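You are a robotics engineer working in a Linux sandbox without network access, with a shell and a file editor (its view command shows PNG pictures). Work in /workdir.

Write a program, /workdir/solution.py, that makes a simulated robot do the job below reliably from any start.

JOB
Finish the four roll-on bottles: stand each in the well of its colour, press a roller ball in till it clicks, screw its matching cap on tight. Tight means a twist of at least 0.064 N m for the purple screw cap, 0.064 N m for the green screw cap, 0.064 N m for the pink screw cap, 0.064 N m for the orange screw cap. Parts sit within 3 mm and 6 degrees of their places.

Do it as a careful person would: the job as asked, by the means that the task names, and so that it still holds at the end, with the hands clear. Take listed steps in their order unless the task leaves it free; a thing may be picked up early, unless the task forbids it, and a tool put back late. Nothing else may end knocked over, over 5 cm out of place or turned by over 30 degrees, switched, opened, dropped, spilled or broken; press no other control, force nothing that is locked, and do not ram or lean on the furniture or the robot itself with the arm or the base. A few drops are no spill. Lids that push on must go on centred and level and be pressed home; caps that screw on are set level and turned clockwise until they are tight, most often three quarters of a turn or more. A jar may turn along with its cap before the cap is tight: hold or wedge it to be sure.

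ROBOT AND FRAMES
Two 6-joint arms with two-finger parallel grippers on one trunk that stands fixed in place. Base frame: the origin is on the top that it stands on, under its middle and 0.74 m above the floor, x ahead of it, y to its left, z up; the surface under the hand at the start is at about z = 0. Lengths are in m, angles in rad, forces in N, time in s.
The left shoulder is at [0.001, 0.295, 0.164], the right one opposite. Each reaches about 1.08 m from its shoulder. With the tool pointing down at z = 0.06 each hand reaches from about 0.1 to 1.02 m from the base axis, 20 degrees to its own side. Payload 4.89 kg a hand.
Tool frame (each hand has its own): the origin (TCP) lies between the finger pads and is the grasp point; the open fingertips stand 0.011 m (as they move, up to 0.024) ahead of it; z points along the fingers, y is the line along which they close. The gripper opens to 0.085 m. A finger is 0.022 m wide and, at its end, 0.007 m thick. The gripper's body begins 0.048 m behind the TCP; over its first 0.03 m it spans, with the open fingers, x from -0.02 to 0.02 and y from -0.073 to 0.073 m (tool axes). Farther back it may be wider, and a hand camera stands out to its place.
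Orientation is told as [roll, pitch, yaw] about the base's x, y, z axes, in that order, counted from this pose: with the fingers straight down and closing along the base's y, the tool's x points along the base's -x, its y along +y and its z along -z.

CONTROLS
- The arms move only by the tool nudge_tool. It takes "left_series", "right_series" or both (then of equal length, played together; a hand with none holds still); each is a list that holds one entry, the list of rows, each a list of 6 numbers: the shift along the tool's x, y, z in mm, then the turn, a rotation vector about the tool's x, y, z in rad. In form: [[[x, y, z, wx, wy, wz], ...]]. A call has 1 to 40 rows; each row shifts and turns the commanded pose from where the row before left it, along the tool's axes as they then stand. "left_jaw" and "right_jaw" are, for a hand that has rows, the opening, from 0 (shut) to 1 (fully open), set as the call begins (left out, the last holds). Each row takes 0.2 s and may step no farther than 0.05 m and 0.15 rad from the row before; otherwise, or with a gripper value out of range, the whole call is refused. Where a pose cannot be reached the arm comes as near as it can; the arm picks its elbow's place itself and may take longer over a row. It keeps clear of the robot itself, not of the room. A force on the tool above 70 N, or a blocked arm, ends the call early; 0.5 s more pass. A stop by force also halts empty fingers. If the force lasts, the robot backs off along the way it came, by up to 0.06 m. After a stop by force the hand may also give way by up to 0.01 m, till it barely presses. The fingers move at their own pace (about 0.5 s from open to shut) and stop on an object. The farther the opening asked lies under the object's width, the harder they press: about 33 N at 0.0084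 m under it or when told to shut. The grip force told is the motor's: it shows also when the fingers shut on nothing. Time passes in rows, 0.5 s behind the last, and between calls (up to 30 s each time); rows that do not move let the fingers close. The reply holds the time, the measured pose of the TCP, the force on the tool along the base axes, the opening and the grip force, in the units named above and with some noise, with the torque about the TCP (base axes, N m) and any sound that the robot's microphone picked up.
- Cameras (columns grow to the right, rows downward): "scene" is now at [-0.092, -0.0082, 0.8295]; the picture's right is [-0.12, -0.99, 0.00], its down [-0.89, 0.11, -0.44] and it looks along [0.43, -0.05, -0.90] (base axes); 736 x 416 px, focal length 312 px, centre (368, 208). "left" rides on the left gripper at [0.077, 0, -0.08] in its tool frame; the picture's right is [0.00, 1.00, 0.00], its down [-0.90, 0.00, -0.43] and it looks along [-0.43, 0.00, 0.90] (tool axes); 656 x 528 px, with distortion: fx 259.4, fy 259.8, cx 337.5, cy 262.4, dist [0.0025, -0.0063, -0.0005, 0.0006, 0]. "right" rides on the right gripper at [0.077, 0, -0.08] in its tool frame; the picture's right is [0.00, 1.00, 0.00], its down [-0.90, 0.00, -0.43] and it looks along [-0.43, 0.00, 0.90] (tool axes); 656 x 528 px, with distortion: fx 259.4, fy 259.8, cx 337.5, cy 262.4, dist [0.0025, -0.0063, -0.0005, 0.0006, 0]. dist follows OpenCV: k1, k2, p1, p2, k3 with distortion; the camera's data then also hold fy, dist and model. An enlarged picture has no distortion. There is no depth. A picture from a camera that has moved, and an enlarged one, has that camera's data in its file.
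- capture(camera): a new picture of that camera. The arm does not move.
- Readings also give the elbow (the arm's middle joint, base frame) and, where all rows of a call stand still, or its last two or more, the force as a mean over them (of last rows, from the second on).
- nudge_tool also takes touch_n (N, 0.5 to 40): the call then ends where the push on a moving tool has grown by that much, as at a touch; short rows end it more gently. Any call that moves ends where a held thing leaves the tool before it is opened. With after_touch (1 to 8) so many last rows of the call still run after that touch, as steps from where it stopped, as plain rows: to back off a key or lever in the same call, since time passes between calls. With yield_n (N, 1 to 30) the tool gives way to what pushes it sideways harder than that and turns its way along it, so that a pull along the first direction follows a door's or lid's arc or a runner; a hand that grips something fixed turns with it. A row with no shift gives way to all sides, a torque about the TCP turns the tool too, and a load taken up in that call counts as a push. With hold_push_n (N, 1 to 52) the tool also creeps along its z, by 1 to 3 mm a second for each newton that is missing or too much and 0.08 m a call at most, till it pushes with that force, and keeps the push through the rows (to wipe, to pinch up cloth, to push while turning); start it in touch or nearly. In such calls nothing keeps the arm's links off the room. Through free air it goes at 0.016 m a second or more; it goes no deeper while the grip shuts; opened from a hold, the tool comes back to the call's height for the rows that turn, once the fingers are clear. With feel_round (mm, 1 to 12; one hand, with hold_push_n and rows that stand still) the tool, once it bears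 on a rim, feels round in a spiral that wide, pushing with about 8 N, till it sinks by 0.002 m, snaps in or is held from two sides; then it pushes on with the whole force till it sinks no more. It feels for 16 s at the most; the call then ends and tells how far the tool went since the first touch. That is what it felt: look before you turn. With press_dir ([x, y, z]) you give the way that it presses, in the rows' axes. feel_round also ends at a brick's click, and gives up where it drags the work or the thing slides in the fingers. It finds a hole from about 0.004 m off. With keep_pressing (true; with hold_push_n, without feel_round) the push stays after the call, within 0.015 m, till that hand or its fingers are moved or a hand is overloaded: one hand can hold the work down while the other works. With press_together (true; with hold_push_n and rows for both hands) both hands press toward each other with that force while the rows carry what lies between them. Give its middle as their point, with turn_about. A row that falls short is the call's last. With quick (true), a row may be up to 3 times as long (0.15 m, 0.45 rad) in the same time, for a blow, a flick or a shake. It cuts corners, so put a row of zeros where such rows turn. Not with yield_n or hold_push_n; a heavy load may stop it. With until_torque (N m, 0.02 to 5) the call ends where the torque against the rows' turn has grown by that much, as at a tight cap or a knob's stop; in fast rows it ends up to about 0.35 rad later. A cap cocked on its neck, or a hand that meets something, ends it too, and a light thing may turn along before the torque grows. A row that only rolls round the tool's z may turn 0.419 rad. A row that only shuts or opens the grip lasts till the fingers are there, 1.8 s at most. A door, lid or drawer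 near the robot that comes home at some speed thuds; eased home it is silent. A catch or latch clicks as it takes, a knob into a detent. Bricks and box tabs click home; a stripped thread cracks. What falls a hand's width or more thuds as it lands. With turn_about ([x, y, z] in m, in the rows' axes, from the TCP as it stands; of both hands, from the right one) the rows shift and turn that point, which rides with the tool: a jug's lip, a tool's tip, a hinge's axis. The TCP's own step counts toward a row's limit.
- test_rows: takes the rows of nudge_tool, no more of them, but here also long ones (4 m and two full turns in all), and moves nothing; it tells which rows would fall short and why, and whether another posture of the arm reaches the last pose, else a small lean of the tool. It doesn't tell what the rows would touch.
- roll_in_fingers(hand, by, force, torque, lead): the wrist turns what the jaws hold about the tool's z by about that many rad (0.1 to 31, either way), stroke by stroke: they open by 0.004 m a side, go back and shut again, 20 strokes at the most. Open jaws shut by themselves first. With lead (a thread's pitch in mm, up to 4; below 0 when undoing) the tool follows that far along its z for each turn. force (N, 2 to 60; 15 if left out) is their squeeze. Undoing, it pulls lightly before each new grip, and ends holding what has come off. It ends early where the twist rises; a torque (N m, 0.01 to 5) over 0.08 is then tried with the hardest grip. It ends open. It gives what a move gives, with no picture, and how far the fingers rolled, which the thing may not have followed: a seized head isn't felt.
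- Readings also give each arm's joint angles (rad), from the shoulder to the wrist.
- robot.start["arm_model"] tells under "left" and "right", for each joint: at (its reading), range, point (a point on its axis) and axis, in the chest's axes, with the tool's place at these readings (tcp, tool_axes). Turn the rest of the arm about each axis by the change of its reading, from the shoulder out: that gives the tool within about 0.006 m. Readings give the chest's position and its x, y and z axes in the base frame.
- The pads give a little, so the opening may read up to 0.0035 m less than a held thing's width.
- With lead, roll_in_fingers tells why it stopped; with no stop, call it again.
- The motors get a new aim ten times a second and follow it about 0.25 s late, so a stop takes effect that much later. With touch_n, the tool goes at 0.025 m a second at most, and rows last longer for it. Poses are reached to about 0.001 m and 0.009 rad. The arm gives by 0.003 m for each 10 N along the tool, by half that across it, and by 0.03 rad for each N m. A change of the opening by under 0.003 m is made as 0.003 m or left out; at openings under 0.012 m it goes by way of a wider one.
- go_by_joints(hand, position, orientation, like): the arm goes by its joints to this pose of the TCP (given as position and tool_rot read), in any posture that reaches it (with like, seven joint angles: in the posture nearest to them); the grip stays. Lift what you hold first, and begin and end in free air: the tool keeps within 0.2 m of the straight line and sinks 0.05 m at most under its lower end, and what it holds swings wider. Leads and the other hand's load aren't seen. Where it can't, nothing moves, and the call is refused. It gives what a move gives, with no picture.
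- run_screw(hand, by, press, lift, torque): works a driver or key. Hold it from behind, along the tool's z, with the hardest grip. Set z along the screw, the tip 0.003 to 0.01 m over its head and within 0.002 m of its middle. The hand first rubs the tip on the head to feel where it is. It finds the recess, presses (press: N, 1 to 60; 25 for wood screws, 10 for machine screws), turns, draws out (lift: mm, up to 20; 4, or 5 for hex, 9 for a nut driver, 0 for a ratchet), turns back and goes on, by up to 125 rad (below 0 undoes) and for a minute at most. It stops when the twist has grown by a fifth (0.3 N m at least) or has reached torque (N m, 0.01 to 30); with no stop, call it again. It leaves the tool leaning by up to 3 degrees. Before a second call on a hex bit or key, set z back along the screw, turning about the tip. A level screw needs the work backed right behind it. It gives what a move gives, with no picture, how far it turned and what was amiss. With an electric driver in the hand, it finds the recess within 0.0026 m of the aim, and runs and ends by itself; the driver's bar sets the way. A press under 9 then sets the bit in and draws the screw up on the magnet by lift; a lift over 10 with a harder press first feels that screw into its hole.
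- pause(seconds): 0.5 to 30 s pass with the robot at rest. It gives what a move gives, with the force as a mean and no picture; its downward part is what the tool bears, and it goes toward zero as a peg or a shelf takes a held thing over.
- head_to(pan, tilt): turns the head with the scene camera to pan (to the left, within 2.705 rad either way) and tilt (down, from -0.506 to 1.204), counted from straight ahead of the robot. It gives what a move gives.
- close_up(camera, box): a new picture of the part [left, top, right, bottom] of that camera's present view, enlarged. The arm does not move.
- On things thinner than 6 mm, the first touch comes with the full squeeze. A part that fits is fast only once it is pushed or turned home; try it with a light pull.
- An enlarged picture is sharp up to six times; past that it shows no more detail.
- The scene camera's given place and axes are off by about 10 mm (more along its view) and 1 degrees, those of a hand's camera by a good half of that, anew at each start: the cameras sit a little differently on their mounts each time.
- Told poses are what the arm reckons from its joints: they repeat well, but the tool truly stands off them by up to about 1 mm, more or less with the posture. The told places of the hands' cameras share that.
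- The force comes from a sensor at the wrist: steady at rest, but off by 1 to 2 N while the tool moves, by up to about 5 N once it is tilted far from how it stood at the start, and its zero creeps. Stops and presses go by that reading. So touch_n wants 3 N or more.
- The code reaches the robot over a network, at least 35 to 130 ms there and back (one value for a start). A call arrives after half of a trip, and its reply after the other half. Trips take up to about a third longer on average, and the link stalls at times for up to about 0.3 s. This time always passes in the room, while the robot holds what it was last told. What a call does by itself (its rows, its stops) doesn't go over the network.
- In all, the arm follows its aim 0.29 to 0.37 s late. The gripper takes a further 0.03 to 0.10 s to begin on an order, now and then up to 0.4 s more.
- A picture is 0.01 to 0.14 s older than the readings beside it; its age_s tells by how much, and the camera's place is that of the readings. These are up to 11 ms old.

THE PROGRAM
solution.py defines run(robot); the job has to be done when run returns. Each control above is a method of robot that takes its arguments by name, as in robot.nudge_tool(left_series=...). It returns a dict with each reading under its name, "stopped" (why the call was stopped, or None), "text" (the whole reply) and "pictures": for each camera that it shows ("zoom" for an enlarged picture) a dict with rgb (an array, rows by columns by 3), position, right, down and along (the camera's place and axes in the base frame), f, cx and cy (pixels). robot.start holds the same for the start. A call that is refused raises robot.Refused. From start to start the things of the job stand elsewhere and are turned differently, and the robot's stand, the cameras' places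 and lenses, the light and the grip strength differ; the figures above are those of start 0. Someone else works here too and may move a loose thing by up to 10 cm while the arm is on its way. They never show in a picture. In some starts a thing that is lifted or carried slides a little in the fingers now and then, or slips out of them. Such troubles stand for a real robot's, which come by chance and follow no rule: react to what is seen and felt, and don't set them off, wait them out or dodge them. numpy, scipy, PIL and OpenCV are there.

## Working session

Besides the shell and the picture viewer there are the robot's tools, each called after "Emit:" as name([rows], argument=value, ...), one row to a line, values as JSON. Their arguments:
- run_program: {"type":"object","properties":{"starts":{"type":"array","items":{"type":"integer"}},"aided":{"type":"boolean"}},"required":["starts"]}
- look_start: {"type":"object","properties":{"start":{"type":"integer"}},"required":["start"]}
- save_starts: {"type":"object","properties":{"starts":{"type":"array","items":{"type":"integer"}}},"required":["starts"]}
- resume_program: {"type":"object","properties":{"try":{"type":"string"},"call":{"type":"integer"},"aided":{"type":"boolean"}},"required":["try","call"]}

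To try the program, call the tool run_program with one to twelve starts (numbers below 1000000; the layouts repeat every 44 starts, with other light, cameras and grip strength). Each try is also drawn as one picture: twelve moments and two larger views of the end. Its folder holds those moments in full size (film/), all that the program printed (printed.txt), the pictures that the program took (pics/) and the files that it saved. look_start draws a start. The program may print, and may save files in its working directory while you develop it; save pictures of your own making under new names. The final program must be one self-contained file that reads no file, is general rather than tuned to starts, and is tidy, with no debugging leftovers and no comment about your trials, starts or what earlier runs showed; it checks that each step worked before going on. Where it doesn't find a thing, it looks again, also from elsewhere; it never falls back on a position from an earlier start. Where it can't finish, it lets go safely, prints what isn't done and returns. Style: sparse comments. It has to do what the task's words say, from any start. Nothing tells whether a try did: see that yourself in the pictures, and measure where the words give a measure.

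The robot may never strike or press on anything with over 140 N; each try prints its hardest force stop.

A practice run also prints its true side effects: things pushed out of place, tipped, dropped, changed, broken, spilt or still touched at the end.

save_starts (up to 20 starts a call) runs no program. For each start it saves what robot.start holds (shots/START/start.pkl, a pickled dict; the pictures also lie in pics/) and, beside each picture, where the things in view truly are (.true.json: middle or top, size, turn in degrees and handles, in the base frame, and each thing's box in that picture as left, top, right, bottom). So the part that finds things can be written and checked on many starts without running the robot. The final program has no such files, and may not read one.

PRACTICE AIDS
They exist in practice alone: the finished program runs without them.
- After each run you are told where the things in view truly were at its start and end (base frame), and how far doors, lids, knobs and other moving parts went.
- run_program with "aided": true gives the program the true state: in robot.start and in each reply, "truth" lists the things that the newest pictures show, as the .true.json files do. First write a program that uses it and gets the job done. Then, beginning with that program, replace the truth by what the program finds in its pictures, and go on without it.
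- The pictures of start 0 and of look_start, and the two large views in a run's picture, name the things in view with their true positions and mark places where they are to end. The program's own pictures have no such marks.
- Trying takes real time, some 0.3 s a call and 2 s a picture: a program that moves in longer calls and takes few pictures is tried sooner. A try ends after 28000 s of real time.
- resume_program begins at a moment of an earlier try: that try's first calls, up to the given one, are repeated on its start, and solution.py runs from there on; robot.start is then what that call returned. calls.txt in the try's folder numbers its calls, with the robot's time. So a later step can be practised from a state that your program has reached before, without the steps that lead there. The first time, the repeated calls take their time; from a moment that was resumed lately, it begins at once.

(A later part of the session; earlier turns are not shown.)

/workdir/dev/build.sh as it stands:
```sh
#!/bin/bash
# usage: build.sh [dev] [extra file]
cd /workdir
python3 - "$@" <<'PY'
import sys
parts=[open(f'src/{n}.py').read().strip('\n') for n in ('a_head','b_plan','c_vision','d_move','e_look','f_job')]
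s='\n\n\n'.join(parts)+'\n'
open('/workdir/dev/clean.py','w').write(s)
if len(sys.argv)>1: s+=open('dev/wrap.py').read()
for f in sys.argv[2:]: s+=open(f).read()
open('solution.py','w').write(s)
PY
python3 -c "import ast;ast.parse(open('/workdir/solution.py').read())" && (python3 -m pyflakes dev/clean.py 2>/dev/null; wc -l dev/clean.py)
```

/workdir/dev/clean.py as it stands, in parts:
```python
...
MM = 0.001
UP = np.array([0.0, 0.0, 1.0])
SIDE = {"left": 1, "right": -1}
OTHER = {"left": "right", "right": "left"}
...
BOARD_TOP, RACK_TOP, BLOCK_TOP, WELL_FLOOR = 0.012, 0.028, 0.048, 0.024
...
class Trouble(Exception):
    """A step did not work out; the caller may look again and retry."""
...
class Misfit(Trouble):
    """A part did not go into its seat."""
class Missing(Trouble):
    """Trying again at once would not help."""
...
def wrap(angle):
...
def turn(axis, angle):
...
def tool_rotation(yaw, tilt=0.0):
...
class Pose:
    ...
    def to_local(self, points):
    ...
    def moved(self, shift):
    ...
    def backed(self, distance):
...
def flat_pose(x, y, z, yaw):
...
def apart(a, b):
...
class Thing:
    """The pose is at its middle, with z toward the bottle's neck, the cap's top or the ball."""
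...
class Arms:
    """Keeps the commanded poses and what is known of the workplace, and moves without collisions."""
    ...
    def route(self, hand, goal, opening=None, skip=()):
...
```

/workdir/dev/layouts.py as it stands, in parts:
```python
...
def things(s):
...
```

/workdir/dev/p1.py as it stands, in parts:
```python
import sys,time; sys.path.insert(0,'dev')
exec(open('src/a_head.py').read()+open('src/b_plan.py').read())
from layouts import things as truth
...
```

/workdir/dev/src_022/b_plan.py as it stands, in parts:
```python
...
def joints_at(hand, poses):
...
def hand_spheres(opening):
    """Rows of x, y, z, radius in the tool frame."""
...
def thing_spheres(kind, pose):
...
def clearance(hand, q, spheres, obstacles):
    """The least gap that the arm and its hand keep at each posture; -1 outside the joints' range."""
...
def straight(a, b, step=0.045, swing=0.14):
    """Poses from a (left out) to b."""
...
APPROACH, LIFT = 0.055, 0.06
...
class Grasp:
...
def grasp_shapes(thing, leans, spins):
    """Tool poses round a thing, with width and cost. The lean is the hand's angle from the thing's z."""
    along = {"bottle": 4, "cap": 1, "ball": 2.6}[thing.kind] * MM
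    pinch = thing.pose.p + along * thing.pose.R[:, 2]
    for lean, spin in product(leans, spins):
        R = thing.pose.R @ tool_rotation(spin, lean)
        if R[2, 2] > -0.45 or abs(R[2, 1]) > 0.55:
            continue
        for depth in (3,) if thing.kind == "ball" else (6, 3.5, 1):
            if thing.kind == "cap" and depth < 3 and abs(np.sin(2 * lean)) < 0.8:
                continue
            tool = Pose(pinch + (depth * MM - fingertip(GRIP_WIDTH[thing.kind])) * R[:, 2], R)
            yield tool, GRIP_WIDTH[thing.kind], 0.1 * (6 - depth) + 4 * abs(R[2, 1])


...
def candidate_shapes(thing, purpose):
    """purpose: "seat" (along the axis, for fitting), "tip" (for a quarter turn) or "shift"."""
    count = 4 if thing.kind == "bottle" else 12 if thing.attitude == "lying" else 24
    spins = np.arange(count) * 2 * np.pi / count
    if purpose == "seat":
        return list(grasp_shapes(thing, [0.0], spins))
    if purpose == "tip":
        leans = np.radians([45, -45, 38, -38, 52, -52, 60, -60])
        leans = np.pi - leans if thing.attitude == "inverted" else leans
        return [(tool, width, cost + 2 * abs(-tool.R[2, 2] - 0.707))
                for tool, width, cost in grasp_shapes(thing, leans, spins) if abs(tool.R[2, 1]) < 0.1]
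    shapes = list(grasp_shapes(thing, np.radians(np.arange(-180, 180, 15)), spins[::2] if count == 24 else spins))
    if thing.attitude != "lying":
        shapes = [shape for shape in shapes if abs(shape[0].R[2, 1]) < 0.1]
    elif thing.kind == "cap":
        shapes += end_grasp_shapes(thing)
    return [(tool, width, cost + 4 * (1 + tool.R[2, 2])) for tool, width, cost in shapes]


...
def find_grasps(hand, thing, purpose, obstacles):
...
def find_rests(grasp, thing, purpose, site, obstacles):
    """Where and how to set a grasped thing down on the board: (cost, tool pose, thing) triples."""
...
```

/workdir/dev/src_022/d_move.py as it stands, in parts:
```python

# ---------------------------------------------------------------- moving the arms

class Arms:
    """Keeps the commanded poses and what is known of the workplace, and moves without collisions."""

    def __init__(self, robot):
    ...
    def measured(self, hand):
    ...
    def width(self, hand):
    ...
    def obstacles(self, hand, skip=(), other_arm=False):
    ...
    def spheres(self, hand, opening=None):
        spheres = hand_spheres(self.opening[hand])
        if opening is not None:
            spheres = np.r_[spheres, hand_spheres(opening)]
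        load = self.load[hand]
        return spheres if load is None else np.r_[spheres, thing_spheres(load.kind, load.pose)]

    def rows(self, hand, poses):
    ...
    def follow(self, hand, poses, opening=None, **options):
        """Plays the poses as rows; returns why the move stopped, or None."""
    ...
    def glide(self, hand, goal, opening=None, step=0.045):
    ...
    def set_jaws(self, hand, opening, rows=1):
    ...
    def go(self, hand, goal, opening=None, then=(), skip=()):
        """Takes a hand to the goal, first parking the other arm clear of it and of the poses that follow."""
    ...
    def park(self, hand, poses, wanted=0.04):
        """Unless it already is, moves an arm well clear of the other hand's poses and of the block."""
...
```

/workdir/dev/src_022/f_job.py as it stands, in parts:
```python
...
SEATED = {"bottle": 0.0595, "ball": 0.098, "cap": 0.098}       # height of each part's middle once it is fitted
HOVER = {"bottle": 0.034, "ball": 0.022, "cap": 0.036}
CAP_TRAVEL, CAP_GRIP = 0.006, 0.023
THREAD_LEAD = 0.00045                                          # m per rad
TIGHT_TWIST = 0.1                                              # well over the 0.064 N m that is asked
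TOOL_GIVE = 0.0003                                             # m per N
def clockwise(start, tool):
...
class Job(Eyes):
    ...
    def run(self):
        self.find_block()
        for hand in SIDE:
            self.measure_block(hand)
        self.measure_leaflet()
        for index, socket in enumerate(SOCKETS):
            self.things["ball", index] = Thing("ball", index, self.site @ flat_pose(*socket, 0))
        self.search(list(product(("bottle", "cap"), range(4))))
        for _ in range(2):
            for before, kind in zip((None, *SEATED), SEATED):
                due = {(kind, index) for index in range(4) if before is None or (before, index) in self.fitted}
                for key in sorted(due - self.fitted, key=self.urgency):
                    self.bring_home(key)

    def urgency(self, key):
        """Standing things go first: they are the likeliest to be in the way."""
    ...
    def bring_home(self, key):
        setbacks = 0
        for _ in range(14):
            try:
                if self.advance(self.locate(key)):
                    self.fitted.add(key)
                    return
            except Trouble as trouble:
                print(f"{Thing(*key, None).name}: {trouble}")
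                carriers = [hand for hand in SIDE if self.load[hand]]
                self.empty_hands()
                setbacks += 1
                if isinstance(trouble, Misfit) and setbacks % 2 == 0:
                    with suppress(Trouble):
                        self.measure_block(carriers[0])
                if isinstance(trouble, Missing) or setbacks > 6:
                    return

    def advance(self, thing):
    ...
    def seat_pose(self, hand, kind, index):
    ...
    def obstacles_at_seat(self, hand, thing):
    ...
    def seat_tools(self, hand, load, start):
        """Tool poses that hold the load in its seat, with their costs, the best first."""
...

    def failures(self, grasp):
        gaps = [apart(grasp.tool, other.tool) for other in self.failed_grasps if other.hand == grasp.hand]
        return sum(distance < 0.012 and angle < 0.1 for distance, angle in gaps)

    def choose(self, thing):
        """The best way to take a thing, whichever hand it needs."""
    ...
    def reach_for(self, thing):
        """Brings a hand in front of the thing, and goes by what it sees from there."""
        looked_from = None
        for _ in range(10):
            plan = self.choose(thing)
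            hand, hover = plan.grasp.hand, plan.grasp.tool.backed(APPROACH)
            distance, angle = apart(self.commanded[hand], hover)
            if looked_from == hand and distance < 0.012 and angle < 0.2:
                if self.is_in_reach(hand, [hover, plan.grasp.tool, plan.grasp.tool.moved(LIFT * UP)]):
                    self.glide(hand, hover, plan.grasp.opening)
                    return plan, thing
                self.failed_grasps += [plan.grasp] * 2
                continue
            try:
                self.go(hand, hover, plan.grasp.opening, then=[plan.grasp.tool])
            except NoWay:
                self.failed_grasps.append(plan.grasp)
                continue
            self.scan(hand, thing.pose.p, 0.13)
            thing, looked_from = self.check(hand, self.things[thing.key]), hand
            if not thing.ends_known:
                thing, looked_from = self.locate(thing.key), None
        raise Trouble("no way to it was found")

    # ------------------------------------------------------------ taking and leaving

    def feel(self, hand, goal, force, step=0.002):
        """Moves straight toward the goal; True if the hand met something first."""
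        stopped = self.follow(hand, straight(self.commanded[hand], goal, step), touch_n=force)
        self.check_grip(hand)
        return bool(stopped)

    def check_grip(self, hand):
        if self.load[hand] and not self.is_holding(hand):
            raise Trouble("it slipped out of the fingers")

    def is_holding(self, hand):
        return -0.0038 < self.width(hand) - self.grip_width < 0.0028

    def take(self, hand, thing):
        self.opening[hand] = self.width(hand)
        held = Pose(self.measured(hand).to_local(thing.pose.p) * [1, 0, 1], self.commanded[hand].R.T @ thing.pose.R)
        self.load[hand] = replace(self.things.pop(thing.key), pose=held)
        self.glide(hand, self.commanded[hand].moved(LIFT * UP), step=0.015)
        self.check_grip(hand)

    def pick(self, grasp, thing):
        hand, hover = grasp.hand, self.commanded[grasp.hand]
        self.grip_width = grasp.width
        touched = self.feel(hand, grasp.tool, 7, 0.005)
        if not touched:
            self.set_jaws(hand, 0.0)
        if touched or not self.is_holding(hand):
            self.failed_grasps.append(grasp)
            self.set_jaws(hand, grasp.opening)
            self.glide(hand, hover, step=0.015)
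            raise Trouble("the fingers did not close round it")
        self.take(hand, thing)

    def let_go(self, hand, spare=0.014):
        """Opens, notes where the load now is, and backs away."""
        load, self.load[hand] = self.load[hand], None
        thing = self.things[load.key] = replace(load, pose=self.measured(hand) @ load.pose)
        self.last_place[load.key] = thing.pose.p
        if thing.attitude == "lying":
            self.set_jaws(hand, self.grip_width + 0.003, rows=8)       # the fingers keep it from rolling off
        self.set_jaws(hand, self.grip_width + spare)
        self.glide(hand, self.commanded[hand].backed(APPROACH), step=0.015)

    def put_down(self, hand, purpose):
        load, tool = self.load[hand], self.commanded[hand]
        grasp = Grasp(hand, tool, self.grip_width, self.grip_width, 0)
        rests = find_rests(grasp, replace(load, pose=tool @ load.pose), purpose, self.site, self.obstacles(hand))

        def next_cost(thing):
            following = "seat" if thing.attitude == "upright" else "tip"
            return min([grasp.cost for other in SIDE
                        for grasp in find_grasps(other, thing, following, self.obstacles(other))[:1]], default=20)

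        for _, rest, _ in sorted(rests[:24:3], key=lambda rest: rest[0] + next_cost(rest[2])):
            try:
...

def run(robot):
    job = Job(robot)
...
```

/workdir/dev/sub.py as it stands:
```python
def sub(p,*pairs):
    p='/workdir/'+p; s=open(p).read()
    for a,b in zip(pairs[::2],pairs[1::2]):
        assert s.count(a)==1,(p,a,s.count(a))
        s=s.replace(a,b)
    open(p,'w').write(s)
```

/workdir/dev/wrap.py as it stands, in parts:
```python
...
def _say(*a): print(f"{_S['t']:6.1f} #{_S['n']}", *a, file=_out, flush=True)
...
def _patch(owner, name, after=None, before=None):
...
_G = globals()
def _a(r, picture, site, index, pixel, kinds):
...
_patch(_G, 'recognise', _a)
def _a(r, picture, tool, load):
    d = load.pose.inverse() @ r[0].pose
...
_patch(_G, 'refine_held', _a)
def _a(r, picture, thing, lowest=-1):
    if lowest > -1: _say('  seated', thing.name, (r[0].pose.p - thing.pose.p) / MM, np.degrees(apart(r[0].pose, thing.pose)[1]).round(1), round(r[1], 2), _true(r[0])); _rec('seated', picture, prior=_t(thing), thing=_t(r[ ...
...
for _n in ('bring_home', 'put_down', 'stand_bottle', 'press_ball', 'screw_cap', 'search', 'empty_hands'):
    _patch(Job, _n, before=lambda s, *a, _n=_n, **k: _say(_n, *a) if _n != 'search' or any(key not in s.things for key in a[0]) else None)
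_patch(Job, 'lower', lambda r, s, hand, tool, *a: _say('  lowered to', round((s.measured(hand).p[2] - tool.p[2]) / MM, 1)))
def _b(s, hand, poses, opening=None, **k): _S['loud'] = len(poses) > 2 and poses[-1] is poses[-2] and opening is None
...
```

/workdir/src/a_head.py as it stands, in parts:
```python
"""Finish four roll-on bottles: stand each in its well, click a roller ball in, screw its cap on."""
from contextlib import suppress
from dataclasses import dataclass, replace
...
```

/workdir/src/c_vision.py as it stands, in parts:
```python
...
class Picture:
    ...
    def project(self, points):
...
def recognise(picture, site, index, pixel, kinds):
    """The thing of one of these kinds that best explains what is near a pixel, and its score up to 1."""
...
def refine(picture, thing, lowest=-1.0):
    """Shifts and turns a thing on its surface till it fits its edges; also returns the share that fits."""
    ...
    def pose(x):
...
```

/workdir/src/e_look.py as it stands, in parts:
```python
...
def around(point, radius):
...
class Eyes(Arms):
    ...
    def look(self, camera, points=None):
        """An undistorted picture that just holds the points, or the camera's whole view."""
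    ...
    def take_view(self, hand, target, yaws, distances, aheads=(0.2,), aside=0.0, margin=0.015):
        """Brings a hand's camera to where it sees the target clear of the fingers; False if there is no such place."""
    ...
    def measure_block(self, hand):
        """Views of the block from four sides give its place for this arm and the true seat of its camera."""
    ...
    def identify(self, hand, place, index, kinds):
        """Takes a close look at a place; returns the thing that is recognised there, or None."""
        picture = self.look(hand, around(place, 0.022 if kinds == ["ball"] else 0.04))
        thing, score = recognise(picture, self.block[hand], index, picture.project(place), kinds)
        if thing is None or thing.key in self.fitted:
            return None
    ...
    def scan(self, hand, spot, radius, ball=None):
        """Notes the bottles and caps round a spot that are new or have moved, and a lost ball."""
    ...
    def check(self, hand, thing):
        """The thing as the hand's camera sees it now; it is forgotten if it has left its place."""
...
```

View /workdir/dev/m.png

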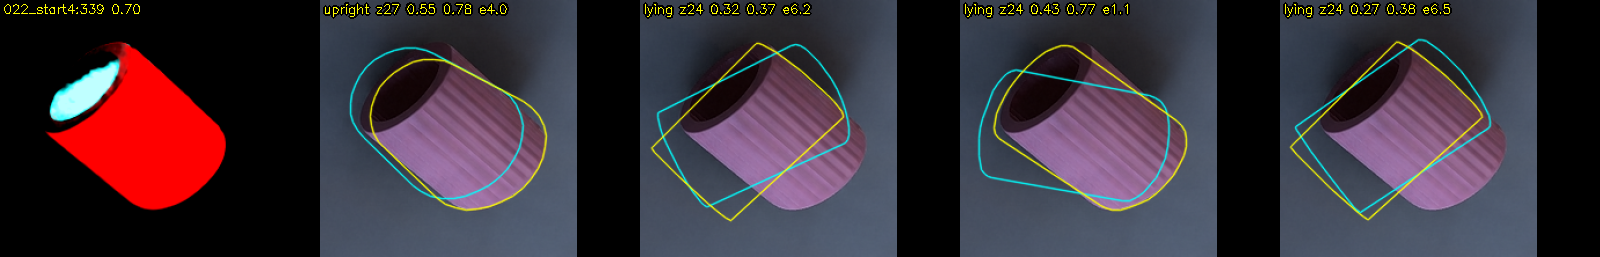

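```bash
cd /workdir && cat > /tmp/p4.py <<'EOF'
import sys; sys.path.insert(0,'/workdir/dev')
from sub import sub
sub('src/e_look.py',
'''        picture = self.look(hand, around(place, 0.022 if kinds == ["ball"] else 0.04))
        thing, score = recognise(picture, self.block[hand], index, picture.project(place), kinds)
''','''        for _ in range(2):
            picture = self.look(hand, around(place, 0.022 if kinds == ["ball"] else 0.04))
            thing, score = recognise(picture, self.block[hand], index, picture.project(place), kinds)
            if not 0.5 < score < 0.8 or np.linalg.norm(thing.pose.p - place) < 0.012:
                break
            place = thing.pose.p
''')
sub('src/d_move.py',
'''        return spheres if load is None else np.r_[spheres, thing_spheres(load.kind, load.pose)]
''','''        if load is None:
            return spheres
        return np.r_[spheres, thing_spheres(load.kind, load.pose), thing_spheres(load.kind, load.pose.moved(SLIDE * UP))]
''',
'''# ---------------------------------------------------------------- moving the arms
''','''# ---------------------------------------------------------------- moving the arms

SLIDE = 0.012       # room that is left for a load to slide in the fingers

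''')
sub('src/b_plan.py',
'''    along = {"bottle": 4, "cap": 1, "ball": 2.6}[thing.kind] * MM
    pinch = thing.pose.p + along * thing.pose.R[:, 2]
    for lean, spin in product(leans, spins):
        R = thing.pose.R @ tool_rotation(spin, lean)
        if R[2, 2] > -0.45 or abs(R[2, 1]) > 0.55:
            continue
''','''    along = {"bottle": 4, "cap": 1, "ball": 4.5 if thing.attitude == "lying" else 2.6}[thing.kind] * MM
    for lean, spin in product(leans, spins):
        R = thing.pose.R @ tool_rotation(spin, lean)
        if R[2, 2] > -0.45 or abs(R[2, 1]) > 0.55:
            continue
        pinch = thing.pose.p + along * thing.pose.R[:, 2]
        if thing.kind == "ball":                # so small that only the low corner of a tilted finger gets at it
            pinch = pinch + 7 * MM * R[2, 0] * R[:, 0]
''',
'''        leans = np.radians([45, -45, 38, -38, 52, -52, 60, -60])
''','''        leans = np.radians([45, -45, 38, -38, 52, -52, 60, -60] if thing.kind != "ball" else [30, -30, 36, -36])
''')
s=open('/workdir/src/f_job.py').read()
a=s.index('    # ------------------------------------------------------------ taking and leaving')
b=s.index('def run(robot):')
s=s[:a]+'''    # ------------------------------------------------------------ taking and leaving

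    def feel(self, hand, poses, force):
        """Follows the poses slowly; True if the hand met something first."""
        stopped = self.follow(hand, poses, touch_n=force)
        self.check_grip(hand)
        return bool(stopped)

    def descend(self, hand, goal, force):
        near = goal.moved(0.022 * UP)
        return self.feel(hand, straight(self.commanded[hand], near, 0.005) + straight(near, goal, 0.002), force)

    def back_away(self, hand, opening):
        self.set_jaws(hand, opening)
        self.glide(hand, self.commanded[hand].backed(APPROACH), step=0.015)

    def check_grip(self, hand):
        if self.load[hand] and not self.is_holding(hand):
            raise Trouble("it slipped in the fingers")

    def is_holding(self, hand):
        return -0.0038 < self.width(hand) - self.grip_width < 0.0028

    def close_on(self, hand, tool, opening):
        """Moves in to the tool pose and grips, or else backs away."""
        touched = self.feel(hand, straight(self.commanded[hand], tool, 0.005), 7)
        arrived = apart(self.measured(hand), tool)[0] < 0.004
        if arrived:
            self.follow(hand, [self.commanded[hand].moved(touched * MM * UP)], 0.0)
        if not arrived or not self.is_holding(hand):
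            self.back_away(hand, opening)
            raise Trouble("the fingers did not close round it")
        self.opening[hand] = self.width(hand)

    def pick(self, grasp, thing):
        hand, self.grip_width = grasp.hand, grasp.width
        self.failed_grasps.append(grasp)
        self.close_on(hand, grasp.tool, grasp.opening)
        self.failed_grasps.pop()
        held = Pose(self.measured(hand).to_local(thing.pose.p) * [1, 0, 1], self.commanded[hand].R.T @ thing.pose.R)
        self.load[hand] = replace(self.things.pop(thing.key), pose=held)
        self.glide(hand, self.commanded[hand].moved(LIFT * UP), step=0.015)
        self.check_grip(hand)

    def unload(self, hand):
        """Notes the load as a thing that rests where it is now."""
        load, self.load[hand] = self.load[hand], None
        thing = self.things[load.key] = replace(load, pose=self.measured(hand) @ load.pose)
        self.last_place[load.key] = thing.pose.p
        return thing

    def let_go(self, hand):
        if self.unload(hand).attitude == "lying":
            self.set_jaws(hand, self.grip_width + 0.003, rows=8)       # the fingers keep it from rolling off
        self.back_away(hand, self.grip_width + 0.013)

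    def put_down(self, hand, purpose):
        load, tool = self.load[hand], self.commanded[hand]
        grasp = Grasp(hand, tool, self.grip_width, self.grip_width, 0)
        rests = find_rests(grasp, replace(load, pose=tool @ load.pose), purpose, self.site, self.obstacles(hand))

        def next_cost(thing):
            following = "seat" if thing.attitude == "upright" else "tip"
            return min([grasp.cost for other in SIDE
                        for grasp in find_grasps(other, thing, following, self.obstacles(other))[:1]], default=20)

        for _, rest, _ in sorted(rests[:24:3], key=lambda rest: rest[0] + next_cost(rest[2])):
            try:
                self.go(hand, rest.moved(0.05 * UP), then=[rest])
            except NoWay:
                continue
            self.descend(hand, rest.moved(-0.008 * UP), 4)
            return self.let_go(hand)
        raise Trouble("there is no room to set it down")

    def empty_hands(self):
        """Sets down what a hand still holds, or notes where it was lost."""
        for hand, load in self.load.items():
            for attempt in range(3):
                if self.load[hand] and self.width(hand) > 0.004:
                    self.grip_width = self.width(hand)
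                    with suppress(Trouble):
                        if attempt < 2:
                            self.put_down(hand, "shift")
                        else:
                            self.feel(hand, straight(self.commanded[hand], self.commanded[hand].moved(-0.3 * UP), 0.004), 4)
                            self.let_go(hand)
            if self.load[hand]:
                del self.things[self.unload(hand).key]
                self.set_jaws(hand, 0.05)

    # ------------------------------------------------------------ fitting

    def see_bottle(self, hand, index):
        """Measures a bottle in its well, where it has about a millimetre of play; False if it is not seen there."""
        well = self.seat_pose(hand, "bottle", index)
        bottle, share = refine(self.look(hand, around(well.p + 0.01 * UP, 0.025)), Thing("bottle", index, well),
                               BLOCK_TOP - SEATED["bottle"] + 0.004)
        distance, angle = apart(bottle.pose, well)
        if share < 0.55 or distance > 0.003 or angle > 0.12:
            return False
        self.things[bottle.key] = replace(bottle, pose=well.moved((bottle.pose.p - well.p) * MM / max(distance, MM)))
        return True

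    def confirm_bottle(self, hand, index):
        facing = self.site.yaw + np.pi / 2
        for yaw in (facing, facing + 0.6 * SIDE[hand], facing - 0.6 * SIDE[hand]):
            if self.see_bottle(hand, index):
                return
            self.take_view(hand, self.seat_pose(hand, "bottle", index).p, [yaw], (0.2, 0.25), (0.55,))
        if not self.see_bottle(hand, index):
            self.fitted.discard(("bottle", index))
            del self.things["bottle", index]
            raise Trouble("the bottle does not stand in its well")

    def line_up(self, hand, suits):
        load = self.load[hand]
        for tool in [tool for _, tool in self.seat_tools(hand, load, self.commanded[hand]) if suits(tool)][:4]:
            with suppress(NoWay):
                self.go(hand, tool.moved(HOVER[load.kind] * UP), then=[tool])
                self.check_grip(hand)
                return
        raise Trouble("there is no way to its well")

    def seated_tool(self, hand, load):
        """Where the tool, turned as it is, holds the load in its seat."""
        R = self.commanded[hand].R
        return Pose(self.seat_pose(hand, load.kind, load.index).p - R @ load.pose.p, R)

    def set_in(self, hand, suits=lambda tool: True):
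        """Carries the load to its seat and lowers it till it bears."""
        load = self.load[hand]
        force, usual, highest = BEARING[load.kind]
        try:
            self.line_up(hand, suits)
            if load.kind != "bottle":
                self.see_bottle(hand, load.index)
            tool = self.seated_tool(hand, load)
            touched = self.descend(hand, tool.moved(-0.007 * UP), force)
        except Trouble:
            tool = self.seated_tool(hand, load).moved(usual * UP)
            if self.is_holding(hand) or np.linalg.norm((self.measured(hand).p - tool.p)[:2]) > 0.008:
                raise
            del self.things[self.unload(hand).key]          # lost right above its seat, it may have landed there
            self.set_jaws(hand, self.grip_width + 0.013)
            self.close_on(hand, tool, self.grip_width + 0.013)
            self.load[hand] = load
            return
        if not touched or self.measured(hand).p[2] - tool.p[2] > highest:
            self.glide(hand, tool.moved(HOVER[load.kind] * UP), step=0.015)
            raise Misfit("it did not go into its seat")

    def stand_bottle(self, hand):
        index = self.load[hand].index
        self.set_in(hand)
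        self.let_go(hand)
        self.confirm_bottle(hand, index)

    def press_ball(self, hand):
        self.heard = ""
        self.set_in(hand)
        resting = self.commanded[hand]
        for force in (30, 42, 54, 64):
            if "snap" not in self.heard:
                pressed = resting.moved(-force * TOOL_GIVE * UP)
                self.follow(hand, straight(self.commanded[hand], pressed, 0.002) + [pressed] * 2)
        self.glide(hand, resting, step=0.004)
        if "snap" not in self.heard:
            self.glide(hand, resting.moved(HOVER["ball"] * UP), step=0.015)
            raise Misfit("it did not click")
        self.let_go(hand)

    def longest_stroke(self, hand, cap, centre):
        """The pose at which the hand's longest free clockwise turn about the cap begins, and its length."""
        poses = [Pose(centre, tool_rotation(-k * np.pi / 32)) for k in range(128)]
        runs = [0]
        for gap in clearance(hand, joints_at(hand, poses), hand_spheres(0.036), self.obstacles_at_seat(hand, cap))[::-1]:
            runs.append(runs[-1] + 1 if gap > 0.004 else 0)
        return poses[np.argmax(runs[:0:-1])], (max(runs) - 1) * np.pi / 32

    def roll(self, hand, angle, step, lead=0.0, rest=0, **options):
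        count = max(1, int(np.ceil(abs(angle) / step)))
        poses = [self.commanded[hand] @ Pose(lead * share * UP, turn("z", share))
                 for share in np.arange(1, count + 1) / count * angle]
        return self.follow(hand, poses + poses[-1:] * rest, **options)

    def regrip(self, hand, start, angle):
        """Takes the cap anew, with the wrist that many rad clockwise from the pose start."""
        self.set_jaws(hand, 0.036)
        now = clockwise(start, self.commanded[hand])
        self.glide(hand, start @ flat_pose(0, 0, 0, now))
        self.roll(hand, angle - now, 0.4)
        self.set_jaws(hand, 0.0)
        if not self.is_holding(hand):
            self.back_away(hand, 0.036)
            raise Trouble("it is not on the bottle's neck")

    def nip_up(self, hand):
        for _ in range(7):
            self.roll(hand, 0.07, 0.1, rest=3)
            if self.reading[hand + "_ft_torque"][2] > TIGHT_TWIST:
                return True
        return False

    def run_down(self, hand, start, length):
        """Turns the cap stroke by stroke; True if it has gone down its thread and is tight."""
        sunk = 0.0
        for _ in range(int(np.ceil(24 / length))):
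            self.regrip(hand, start.moved(-min(sunk, 0.003) * UP), 0.0)
            height = self.measured(hand).p[2]
            is_tight = self.roll(hand, length, 0.25, THREAD_LEAD, until_torque=0.12) and self.nip_up(hand)
            sunk += height - self.measured(hand).p[2]
            if is_tight:
                return sunk > CAP_TRAVEL / 2
        return False

    def screw_cap(self, hand):
        index = self.load[hand].index
        start, length = self.longest_stroke(hand, self.load[hand], self.seat_pose(hand, "cap", index).p + CAP_GRIP * UP)
        length -= 0.5
        self.park(OTHER[hand], [start @ flat_pose(0, 0, 0, angle) for angle in np.linspace(0, length, 6)])
        self.set_in(hand, lambda tool: 0 < clockwise(start, tool) < length)
        seat = self.seat_pose(hand, "cap", index)
        self.unload(hand).pose = seat
        start = Pose(seat.p + CAP_GRIP * UP, start.R)
        for attempt in range(3):
            for _ in range(int(np.ceil(15 / length)) if attempt else 0):
                self.regrip(hand, start, length)
                self.roll(hand, -length, 0.25, THREAD_LEAD / 2)
            if self.run_down(hand, start, length):
                return self.back_away(hand, 0.036)
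        self.back_away(hand, 0.036)
        raise Missing("it does not run down its thread")


'''+s[b:]
open('/workdir/src/f_job.py','w').write(s)
sub('src/f_job.py',
'''HOVER = {"bottle": 0.034, "ball": 0.022, "cap": 0.036}
CAP_TRAVEL, CAP_GRIP = 0.006, 0.023
''','''HOVER = {"bottle": 0.062, "ball": 0.05, "cap": 0.064}
CAP_TRAVEL, CAP_GRIP = 0.006, 0.023
# The force that tells a part's touch, how far above its seat that is as a rule, and how far at most.
BEARING = {"bottle": (9, 0.0, 0.016), "ball": (6, 0.001, 0.008), "cap": (4, CAP_TRAVEL, 0.03)}
''',
'TIGHT_TWIST = 0.1                                              #','TIGHT_TWIST = 0.14                                             #',
'''        for _ in range(10):
            plan = self.choose(thing)''','''        for _ in range(14):
            plan = self.choose(thing)''',
'''                self.failed_grasps.append(plan.grasp)
                continue
            self.scan(hand, thing.pose.p, 0.13)
            thing, looked_from = self.check(hand, self.things[thing.key]), hand
''','''                self.failed_grasps += [plan.grasp] * 2
                continue
            self.failed_grasps.append(plan.grasp)
            self.scan(hand, thing.pose.p, 0.13)
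            thing, looked_from = self.check(hand, self.things[thing.key]), hand
            self.failed_grasps.pop()
''',
'''                    with suppress(Trouble):
                        self.measure_block(carriers[0])
''','''                    with suppress(Trouble):
                        self.measure_block(carriers[0])
                        if key[0] != "bottle":
                            self.confirm_bottle(carriers[0], key[1])
''',
'''        for _ in range(14):
            try:
                if self.advance''','''        for _ in range(14):
            if not self.is_due(key):
                return
            try:
                if self.advance''',
'''        for _ in range(2):
            for before, kind in zip((None, *SEATED), SEATED):
                due = {(kind, index) for index in range(4) if before is None or (before, index) in self.fitted}
                for key in sorted(due - self.fitted, key=self.urgency):
                    self.bring_home(key)
''','''        for _, kind in product(range(2), SEATED):
            for key in sorted(product([kind], range(4)), key=self.urgency):
                self.bring_home(key)

    def is_due(self, key):
        before = list(SEATED)[:list(SEATED).index(key[0])]
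        return key not in self.fitted and all((kind, key[1]) in self.fitted for kind in before)
''',
'''                    self.fitted.add(key)
                    return
''','''                    self.fitted.add(key)
''')
s=open('/workdir/dev/wrap.py').read()
a=s.index("def _a(r, picture, tool, load):"); b=s.index("def _a(r, picture, thing, lowest=-1):")
s=s[:a]+s[b:]
s=s.replace('''_patch(Job, 'lower', lambda r, s, hand, tool, *a: _say('  lowered to', round((s.measured(hand).p[2] - tool.p[2]) / MM, 1)))''','''_patch(Job, 'set_in', lambda r, s, hand, *a: _say('  lowered to', round((s.measured(hand).p[2] - s.seated_tool(hand, s.load[hand]).p[2]) / MM, 1)))''')
s=s.replace('''if _n != 'search' or any(key not in s.things for key in a[0]) else None)''','''if (_n != 'search' or any(key not in s.things for key in a[0])) and (_n != 'bring_home' or s.is_due(a[0])) else None)''')
open('/workdir/dev/wrap.py','w').write(s)
EOF
python3 /tmp/p4.py && dev/build.sh dev && sed -n 1,100p src/f_job.py
```

```text
1606 dev/clean.py
# ---------------------------------------------------------------- the job

SEATED = {"bottle": 0.0595, "ball": 0.098, "cap": 0.098}       # height of each part's middle once it is fitted
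HOVER = {"bottle": 0.062, "ball": 0.05, "cap": 0.064}
CAP_TRAVEL, CAP_GRIP = 0.006, 0.023
# The force that tells a part's touch, how far above its seat that is as a rule, and how far at most.
BEARING = {"bottle": (9, 0.0, 0.016), "ball": (6, 0.001, 0.008), "cap": (4, CAP_TRAVEL, 0.03)}
THREAD_LEAD = 0.00045                                          # m per rad
TIGHT_TWIST = 0.14                                             # well over the 0.064 N m that is asked
TOOL_GIVE = 0.0003                                             # m per N


def clockwise(start, tool):
    return (start.yaw - tool.yaw + 0.1) % (2 * np.pi) - 0.1


@dataclass
class Plan:
    grasp: Grasp
    purpose: str
    cost: float


class Job(Eyes):
    def __init__(self, robot):
        super().__init__(robot)
        self.grip_width = 0.0
        self.failed_grasps = []

    def run(self):
        self.find_block()
        for hand in SIDE:
            self.measure_block(hand)
        self.measure_leaflet()
        for index, socket in enumerate(SOCKETS):
            self.things["ball", index] = Thing("ball", index, self.site @ flat_pose(*socket, 0))
        self.search(list(product(("bottle", "cap"), range(4))))
        for _, kind in product(range(2), SEATED):
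            for key in sorted(product([kind], range(4)), key=self.urgency):
                self.bring_home(key)

    def is_due(self, key):
        before = list(SEATED)[:list(SEATED).index(key[0])]
        return key not in self.fitted and all((kind, key[1]) in self.fitted for kind in before)

    def urgency(self, key):
        """Standing things go first: they are the likeliest to be in the way."""
        return key not in self.things or self.things[key].attitude != "upright", key

    def bring_home(self, key):
        setbacks = 0
        for _ in range(14):
            if not self.is_due(key):
                return
            try:
                if self.advance(self.locate(key)):
                    self.fitted.add(key)
            except Trouble as trouble:
                print(f"{Thing(*key, None).name}: {trouble}")
                carriers = [hand for hand in SIDE if self.load[hand]]
                self.empty_hands()
                setbacks += 1
                if isinstance(trouble, Misfit) and setbacks % 2 == 0:
                    with suppress(Trouble):
                        self.measure_block(carriers[0])
                        if key[0] != "bottle":
                            self.confirm_bottle(carriers[0], key[1])
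                if isinstance(trouble, Missing) or setbacks > 6:
                    return

    def advance(self, thing):
        """Fits a standing thing, or else stands it up or moves it to a better place. True once it is fitted."""
        plan, thing = self.reach_for(thing)
        hand = plan.grasp.hand
        self.pick(plan.grasp, thing)
        if plan.purpose != "seat":
            self.put_down(hand, plan.purpose)
            return False
        {"bottle": self.stand_bottle, "ball": self.press_ball, "cap": self.screw_cap}[thing.kind](hand)
        return True

    def withdraw(self):
        self.empty_hands()
        for hand in SIDE if self.site else ():
            rise = 0.2 - self.commanded[hand].p[2]
            with suppress(Trouble):
                route = rise > 0 and self.route(hand, self.commanded[hand].moved(rise * UP))
                if route:
                    self.travel(hand, route)

    # ------------------------------------------------------------ choosing a grasp

    def seat_pose(self, hand, kind, index):
        if kind == "bottle":
            return self.block[hand] @ flat_pose(WELL_X[index], 0, SEATED[kind], 0)
        bottle = self.things["bottle", index].pose
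        return flat_pose(*bottle.p[:2], SEATED[kind], bottle.yaw)

    def obstacles_at_seat(self, hand, thing):
        below = [(kind, thing.index) for kind in SEATED if (kind, thing.index) in self.fitted]
```

```bash
cd /workdir && cat > /tmp/p5.py <<'EOF'
import sys; sys.path.insert(0,'/workdir/dev')
from sub import sub
sub('src/a_head.py','from contextlib import suppress','from contextlib import contextmanager, suppress')
sub('src/f_job.py',
'''            self.failed_grasps.append(plan.grasp)
            self.scan(hand, thing.pose.p, 0.13)
            thing, looked_from = self.check(hand, self.things[thing.key]), hand
            self.failed_grasps.pop()
''','''            with self.trying(plan.grasp):
                self.scan(hand, thing.pose.p, 0.13)
                thing, looked_from = self.check(hand, self.things[thing.key]), hand
''',
'''        self.failed_grasps.append(grasp)
        self.close_on(hand, grasp.tool, grasp.opening)
        self.failed_grasps.pop()
''','''        with self.trying(grasp):
            self.close_on(hand, grasp.tool, grasp.opening)
''',
'''    def failures(self, grasp):''','''    @contextmanager
    def trying(self, grasp):
        try:
            yield
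        except Trouble:
            self.failed_grasps.append(grasp)
            raise

    def failures(self, grasp):''',
'''        if arrived:
            self.follow(hand, [self.commanded[hand].moved(touched * MM * UP)], 0.0)
        if not arrived or not self.is_holding(hand):
            self.back_away(hand, opening)
''','''        if arrived:
            if touched:
                self.follow(hand, [self.commanded[hand].moved(MM * UP)])
            self.set_jaws(hand, 0.0)
        if not arrived or not self.is_holding(hand):
            self.set_jaws(hand, opening)
            self.glide(hand, tool.backed(APPROACH), step=0.015)
''')
EOF
python3 /tmp/p5.py; cat > dev/drop.py <<'EOF'

_LIMIT = 16
_dropped = set(); _KINDS = _G.get('_KINDS', ('ball',))
_travel = Arms.travel
def _tr(s, hand, route, opening=None):
    load = s.load[hand]
    if load and load.kind in _KINDS and load.key not in _dropped and _S.get('armed'):
        _dropped.add(load.key)
        k = [1, len(route) // 2, len(route), len(route) * 3 // 4][load.index]
        if load.index: s.follow(hand, route[:k])
        _say('DROP', load.name, s.site.to_local(s.measured(hand).p) / MM)
        s.set_jaws(hand, s.grip_width + 0.006); s.set_jaws(hand, 0.0)
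        raise Trouble('test drop')
    return _travel(s, hand, route, opening)
Arms.travel = _tr
_go = Arms.go
def _g(s, hand, *a, **k):
    _S['armed'] = True
    try: return _go(s, hand, *a, **k)
    finally: _S['armed'] = False
Arms.go = _g
if _KINDS == ('ball',):
    _due = Job.is_due
    Job.is_due = lambda s, key: key[0] != 'cap' and _due(s, key)
EOF
dev/build.sh dev dev/drop.py
```

```text
1615 dev/clean.py
```

Emit:
run_program(starts=[0,2,3,9], aided=true)

```text
start 0: the program ran to its end; ended at 304 s after 260 calls; force stops 0; side effects: none; picture: runs/023_start0/film.png
truly, at the start (base frame, m): lavender oil bottle middle [0.419, 0.008, 0.048], turned 155.0 degrees; mint oil bottle middle [0.16, 0.242, 0.048], turned -170.0 degrees; rose oil bottle middle [0.189, 0.057, 0.048], turned -145.0 degrees; orange oil bottle middle [0.183, 0.112, 0.048], turned 33.0 degrees; roller ball middle [0.424, -0.173, 0.031], turned -75.0 degrees; purple screw cap middle [0.322, -0.36, 0.024], turned -87.0 degrees; roller ball middle [0.436, -0.216, 0.031], turned -75.0 degrees; green screw cap middle [0.248, -0.125, 0.024], turned 116.0 degrees; roller ball middle [0.447, -0.26, 0.031], turned -75.0 degrees; pink screw cap middle [0.413, -0.298, 0.024], turned -82.0 degrees; roller ball middle [0.459, -0.303, 0.031], turned -75.0 degrees; orange screw cap middle [0.366, -0.037, 0.024], turned 137.0 degrees; roll-on bottle leaflet middle [0.576, 0.033, 0.133], turned -72.0 degrees; capping block middle [0.294, -0.034, 0.03], turned -75.0 degrees; grey work board middle [0.313, -0.029, 0.014], turned -75.0 degrees
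truly, at the end (base frame, m): lavender oil bottle middle [0.273, 0.047, 0.06], turned 105.0 degrees; mint oil bottle middle [0.287, -0.007, 0.06], turned -165.0 degrees; rose oil bottle middle [0.301, -0.06, 0.06], turned -165.0 degrees; orange oil bottle middle [0.315, -0.115, 0.06], turned 15.0 degrees; roller ball middle [0.273, 0.047, 0.098], turned -30.0 degrees; purple screw cap middle [0.319, -0.361, 0.024], turned -165.0 degrees; roller ball middle [0.287, -0.007, 0.098], turned -30.0 degrees; green screw cap middle [0.245, -0.126, 0.024], turned -161.0 degrees; roller ball middle [0.301, -0.06, 0.098], turned 55.0 degrees; pink screw cap middle [0.412, -0.301, 0.024], turned -127.0 degrees; roller ball middle [0.326, -0.175, 0.02], turned -82.0 degrees; orange screw cap middle [0.364, -0.037, 0.024], turned -176.0 degrees; capping block middle [0.294, -0.034, 0.03], turned -75.0 degrees; grey work board middle [0.313, -0.029, 0.014], turned -75.0 degrees; roll-on bottle leaflet middle [0.576, 0.033, 0.133], turned -72.0 degrees
146s #135 roller ball: test drop
190s #173 roller ball: test drop
252s #218 roller ball: it did not click
298s #254 roller ball: test drop
303s #260 roller ball: neither hand can get at it
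303s #260 roller ball: neither hand can get at it
303s #260 Not done: the purple bottle does not have its cap on tight.
303s #260 Not done: the green bottle does not have its cap on tight.
303s #260 Not done: the pink bottle does not have its cap on tight.
303s #260 Not done: the orange bottle does not have its roller ball clicked in.
303s #260 Not done: the orange bottle does not have its cap on tight.
t 303.2 calls 260 real 700

start 2: the program ran to its end; ended at 545 s after 410 calls; force stops 0; side effects: none; picture: runs/023_start2/film.png
truly, at the start (base frame, m): lavender oil bottle middle [0.291, 0.34, 0.048], turned -126.0 degrees; mint oil bottle middle [0.126, 0.115, 0.048], turned -73.0 degrees; rose oil bottle middle [0.329, 0.448, 0.013], turned -23.0 degrees; orange oil bottle middle [0.32, 0.138, 0.048], turned 146.0 degrees; roller ball middle [0.249, -0.113, 0.031], turned -102.0 degrees; purple screw cap middle [0.297, -0.058, 0.024], turned 31.0 degrees; roller ball middle [0.239, -0.157, 0.031], turned -102.0 degrees; green screw cap middle [0.073, -0.088, 0.024], turned 16.0 degrees; roller ball middle [0.229, -0.201, 0.031], turned -102.0 degrees; pink screw cap middle [0.283, -0.004, 0.024], turned 25.0 degrees; roller ball middle [0.22, -0.245, 0.031], turned -102.0 degrees; orange screw cap middle [0.017, -0.242, 0.024], turned 31.0 degrees; roll-on bottle leaflet middle [0.463, -0.042, 0.133], turned -100.0 degrees; capping block middle [0.197, 0.07, 0.03], turned -102.0 degrees; grey work board middle [0.217, 0.065, 0.014], turned -102.0 degrees
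truly, at the end (base frame, m): lavender oil bottle middle [0.215, 0.151, 0.06], turned -102.0 degrees; mint oil bottle middle [0.203, 0.097, 0.06], turned -102.0 degrees; rose oil bottle middle [0.191, 0.042, 0.06], turned -102.0 degrees; orange oil bottle middle [0.18, -0.013, 0.06], turned 168.0 degrees; roller ball middle [0.215, 0.151, 0.098], turned -60.0 degrees; purple screw cap middle [0.308, -0.052, 0.024], turned 31.0 degrees; roller ball middle [0.203, 0.097, 0.098], turned -19.0 degrees; green screw cap middle [0.073, -0.088, 0.024], turned 16.0 degrees; roller ball middle [0.191, 0.042, 0.098], turned -142.0 degrees; pink screw cap middle [0.283, -0.005, 0.024], turned 25.0 degrees; roller ball middle [0.18, -0.013, 0.098], turned -39.0 degrees; orange screw cap middle [0.018, -0.242, 0.024], turned 31.0 degrees; capping block middle [0.197, 0.07, 0.03], turned -102.0 degrees; grey work board middle [0.217, 0.065, 0.014], turned -102.0 degrees; roll-on bottle leaflet middle [0.463, -0.042, 0.133], turned -100.0 degrees
173s #142 roller ball: test drop
216s #172 roller ball: it did not click
246s #207 roller ball: it is no longer where it was
336s #258 roller ball: test drop
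408s #308 roller ball: it did not click
420s #320 roller ball: it is no longer where it was
512s #380 roller ball: test drop
545s #410 Not done: the purple bottle does not have its cap on tight.
545s #410 Not done: the green bottle does not have its cap on tight.
545s #410 Not done: the pink bottle does not have its cap on tight.
545s #410 Not done: the orange bottle does not have its cap on tight.
t 544.9 calls 410 real 1194

start 3: the program ran to its end; ended at 342 s after 298 calls; force stops 0; side effects: none; picture: runs/023_start3/film.png
truly, at the start (base frame, m): lavender oil bottle middle [0.306, 0.125, 0.048], turned -20.0 degrees; mint oil bottle middle [0.203, 0.068, 0.048], turned 92.0 degrees; rose oil bottle middle [0.486, 0.193, 0.048], turned 39.0 degrees; orange oil bottle middle [0.442, -0.055, 0.048], turned 43.0 degrees; roller ball middle [0.364, -0.278, 0.031], turned -97.0 degrees; purple screw cap middle [0.384, -0.443, 0.024], turned -162.0 degrees; roller ball middle [0.358, -0.322, 0.031], turned -97.0 degrees; green screw cap middle [0.43, 0.008, 0.024], turned 171.0 degrees; roller ball middle [0.353, -0.367, 0.031], turned -97.0 degrees; pink screw cap middle [0.239, -0.324, 0.024], turned -119.0 degrees; roller ball middle [0.347, -0.412, 0.031], turned -97.0 degrees; orange screw cap middle [0.3, -0.502, 0.012], turned 130.0 degrees; roll-on bottle leaflet middle [0.58, -0.163, 0.133], turned -98.0 degrees; capping block middle [0.295, -0.1, 0.03], turned -97.0 degrees; grey work board middle [0.315, -0.103, 0.014], turned -97.0 degrees
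truly, at the end (base frame, m): lavender oil bottle middle [0.305, -0.017, 0.06], turned -7.0 degrees; mint oil bottle middle [0.299, -0.073, 0.06], turned 83.0 degrees; rose oil bottle middle [0.291, -0.128, 0.06], turned -7.0 degrees; orange oil bottle middle [0.284, -0.184, 0.06], turned -7.0 degrees; roller ball middle [0.305, -0.017, 0.098], turned -37.0 degrees; purple screw cap middle [0.382, -0.444, 0.024], turned -141.0 degrees; roller ball middle [0.299, -0.073, 0.098], turned -42.0 degrees; green screw cap middle [0.428, 0.01, 0.024], turned 145.0 degrees; roller ball middle [0.291, -0.128, 0.098], turned -4.0 degrees; pink screw cap middle [0.237, -0.325, 0.024], turned -153.0 degrees; roller ball middle [0.284, -0.184, 0.098], turned -88.0 degrees; orange screw cap middle [0.3, -0.502, 0.012], turned 130.0 degrees; capping block middle [0.295, -0.1, 0.03], turned -97.0 degrees; grey work board middle [0.315, -0.103, 0.014], turned -97.0 degrees; roll-on bottle leaflet middle [0.58, -0.163, 0.133], turned -98.0 degrees
136s #128 roller ball: test drop
179s #165 roller ball: test drop
231s #206 roller ball: the fingers did not close round it
314s #273 roller ball: test drop
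342s #298 Not done: the purple bottle does not have its cap on tight.
342s #298 Not done: the green bottle does not have its cap on tight.
342s #298 Not done: the pink bottle does not have its cap on tight.
342s #298 Not done: the orange bottle does not have its cap on tight.
t 342.4 calls 298 real 746

start 9: the program ran to its end; ended at 681 s after 633 calls; force stops 0; side effects: none; picture: runs/023_start9/film.png
truly, at the start (base frame, m): lavender oil bottle middle [0.421, 0.15, 0.048], turned 27.0 degrees; mint oil bottle middle [0.44, 0.014, 0.048], turned 49.0 degrees; rose oil bottle middle [0.46, 0.326, 0.048], turned -75.0 degrees; orange oil bottle middle [0.472, 0.23, 0.048], turned 31.0 degrees; roller ball middle [0.414, -0.154, 0.031], turned -94.0 degrees; purple screw cap middle [0.423, -0.117, 0.024], turned 172.0 degrees; roller ball middle [0.41, -0.199, 0.031], turned -94.0 degrees; green screw cap middle [0.469, -0.392, 0.012], turned 111.0 degrees; roller ball middle [0.407, -0.244, 0.031], turned -94.0 degrees; pink screw cap middle [0.235, -0.083, 0.024], turned 123.0 degrees; roller ball middle [0.403, -0.289, 0.031], turned -94.0 degrees; orange screw cap middle [0.227, -0.319, 0.024], turned -56.0 degrees; roll-on bottle leaflet middle [0.624, 0.091, 0.133], turned -98.0 degrees; capping block middle [0.337, 0.02, 0.03], turned -94.0 degrees; grey work board middle [0.357, 0.018, 0.014], turned -94.0 degrees
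truly, at the end (base frame, m): lavender oil bottle middle [0.343, 0.103, 0.06], turned -4.0 degrees; mint oil bottle middle [0.339, 0.047, 0.06], turned -4.0 degrees; rose oil bottle middle [0.335, -0.008, 0.06], turned -94.0 degrees; orange oil bottle middle [0.33, -0.064, 0.06], turned -5.0 degrees; purple screw cap middle [0.423, -0.115, 0.024], turned 84.0 degrees; green screw cap middle [0.469, -0.392, 0.012], turned 111.0 degrees; roller ball middle [0.339, -0.01, 0.102], turned -105.0 degrees; pink screw cap middle [0.233, -0.085, 0.024], turned -157.0 degrees; roll-on bottle leaflet middle [0.624, 0.091, 0.133], turned -98.0 degrees
134s #124 roller ball: test drop
228s #195 roller ball: test drop
259s #224 roller ball: it is no longer where it was
342s #284 roller ball: the fingers did not close round it
490s #439 roller ball: it was not found
504s #452 roller ball: test drop
681s #633 roller ball: it was not found
681s #633 Not done: the purple bottle does not have its cap on tight.
681s #633 Not done: the green bottle does not have its cap on tight.
681s #633 Not done: the pink bottle does not have its roller ball clicked in.
681s #633 Not done: the pink bottle does not have its cap on tight.
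681s #633 Not done: the orange bottle does not have its cap on tight.
t 680.7 calls 633 real 1452
```

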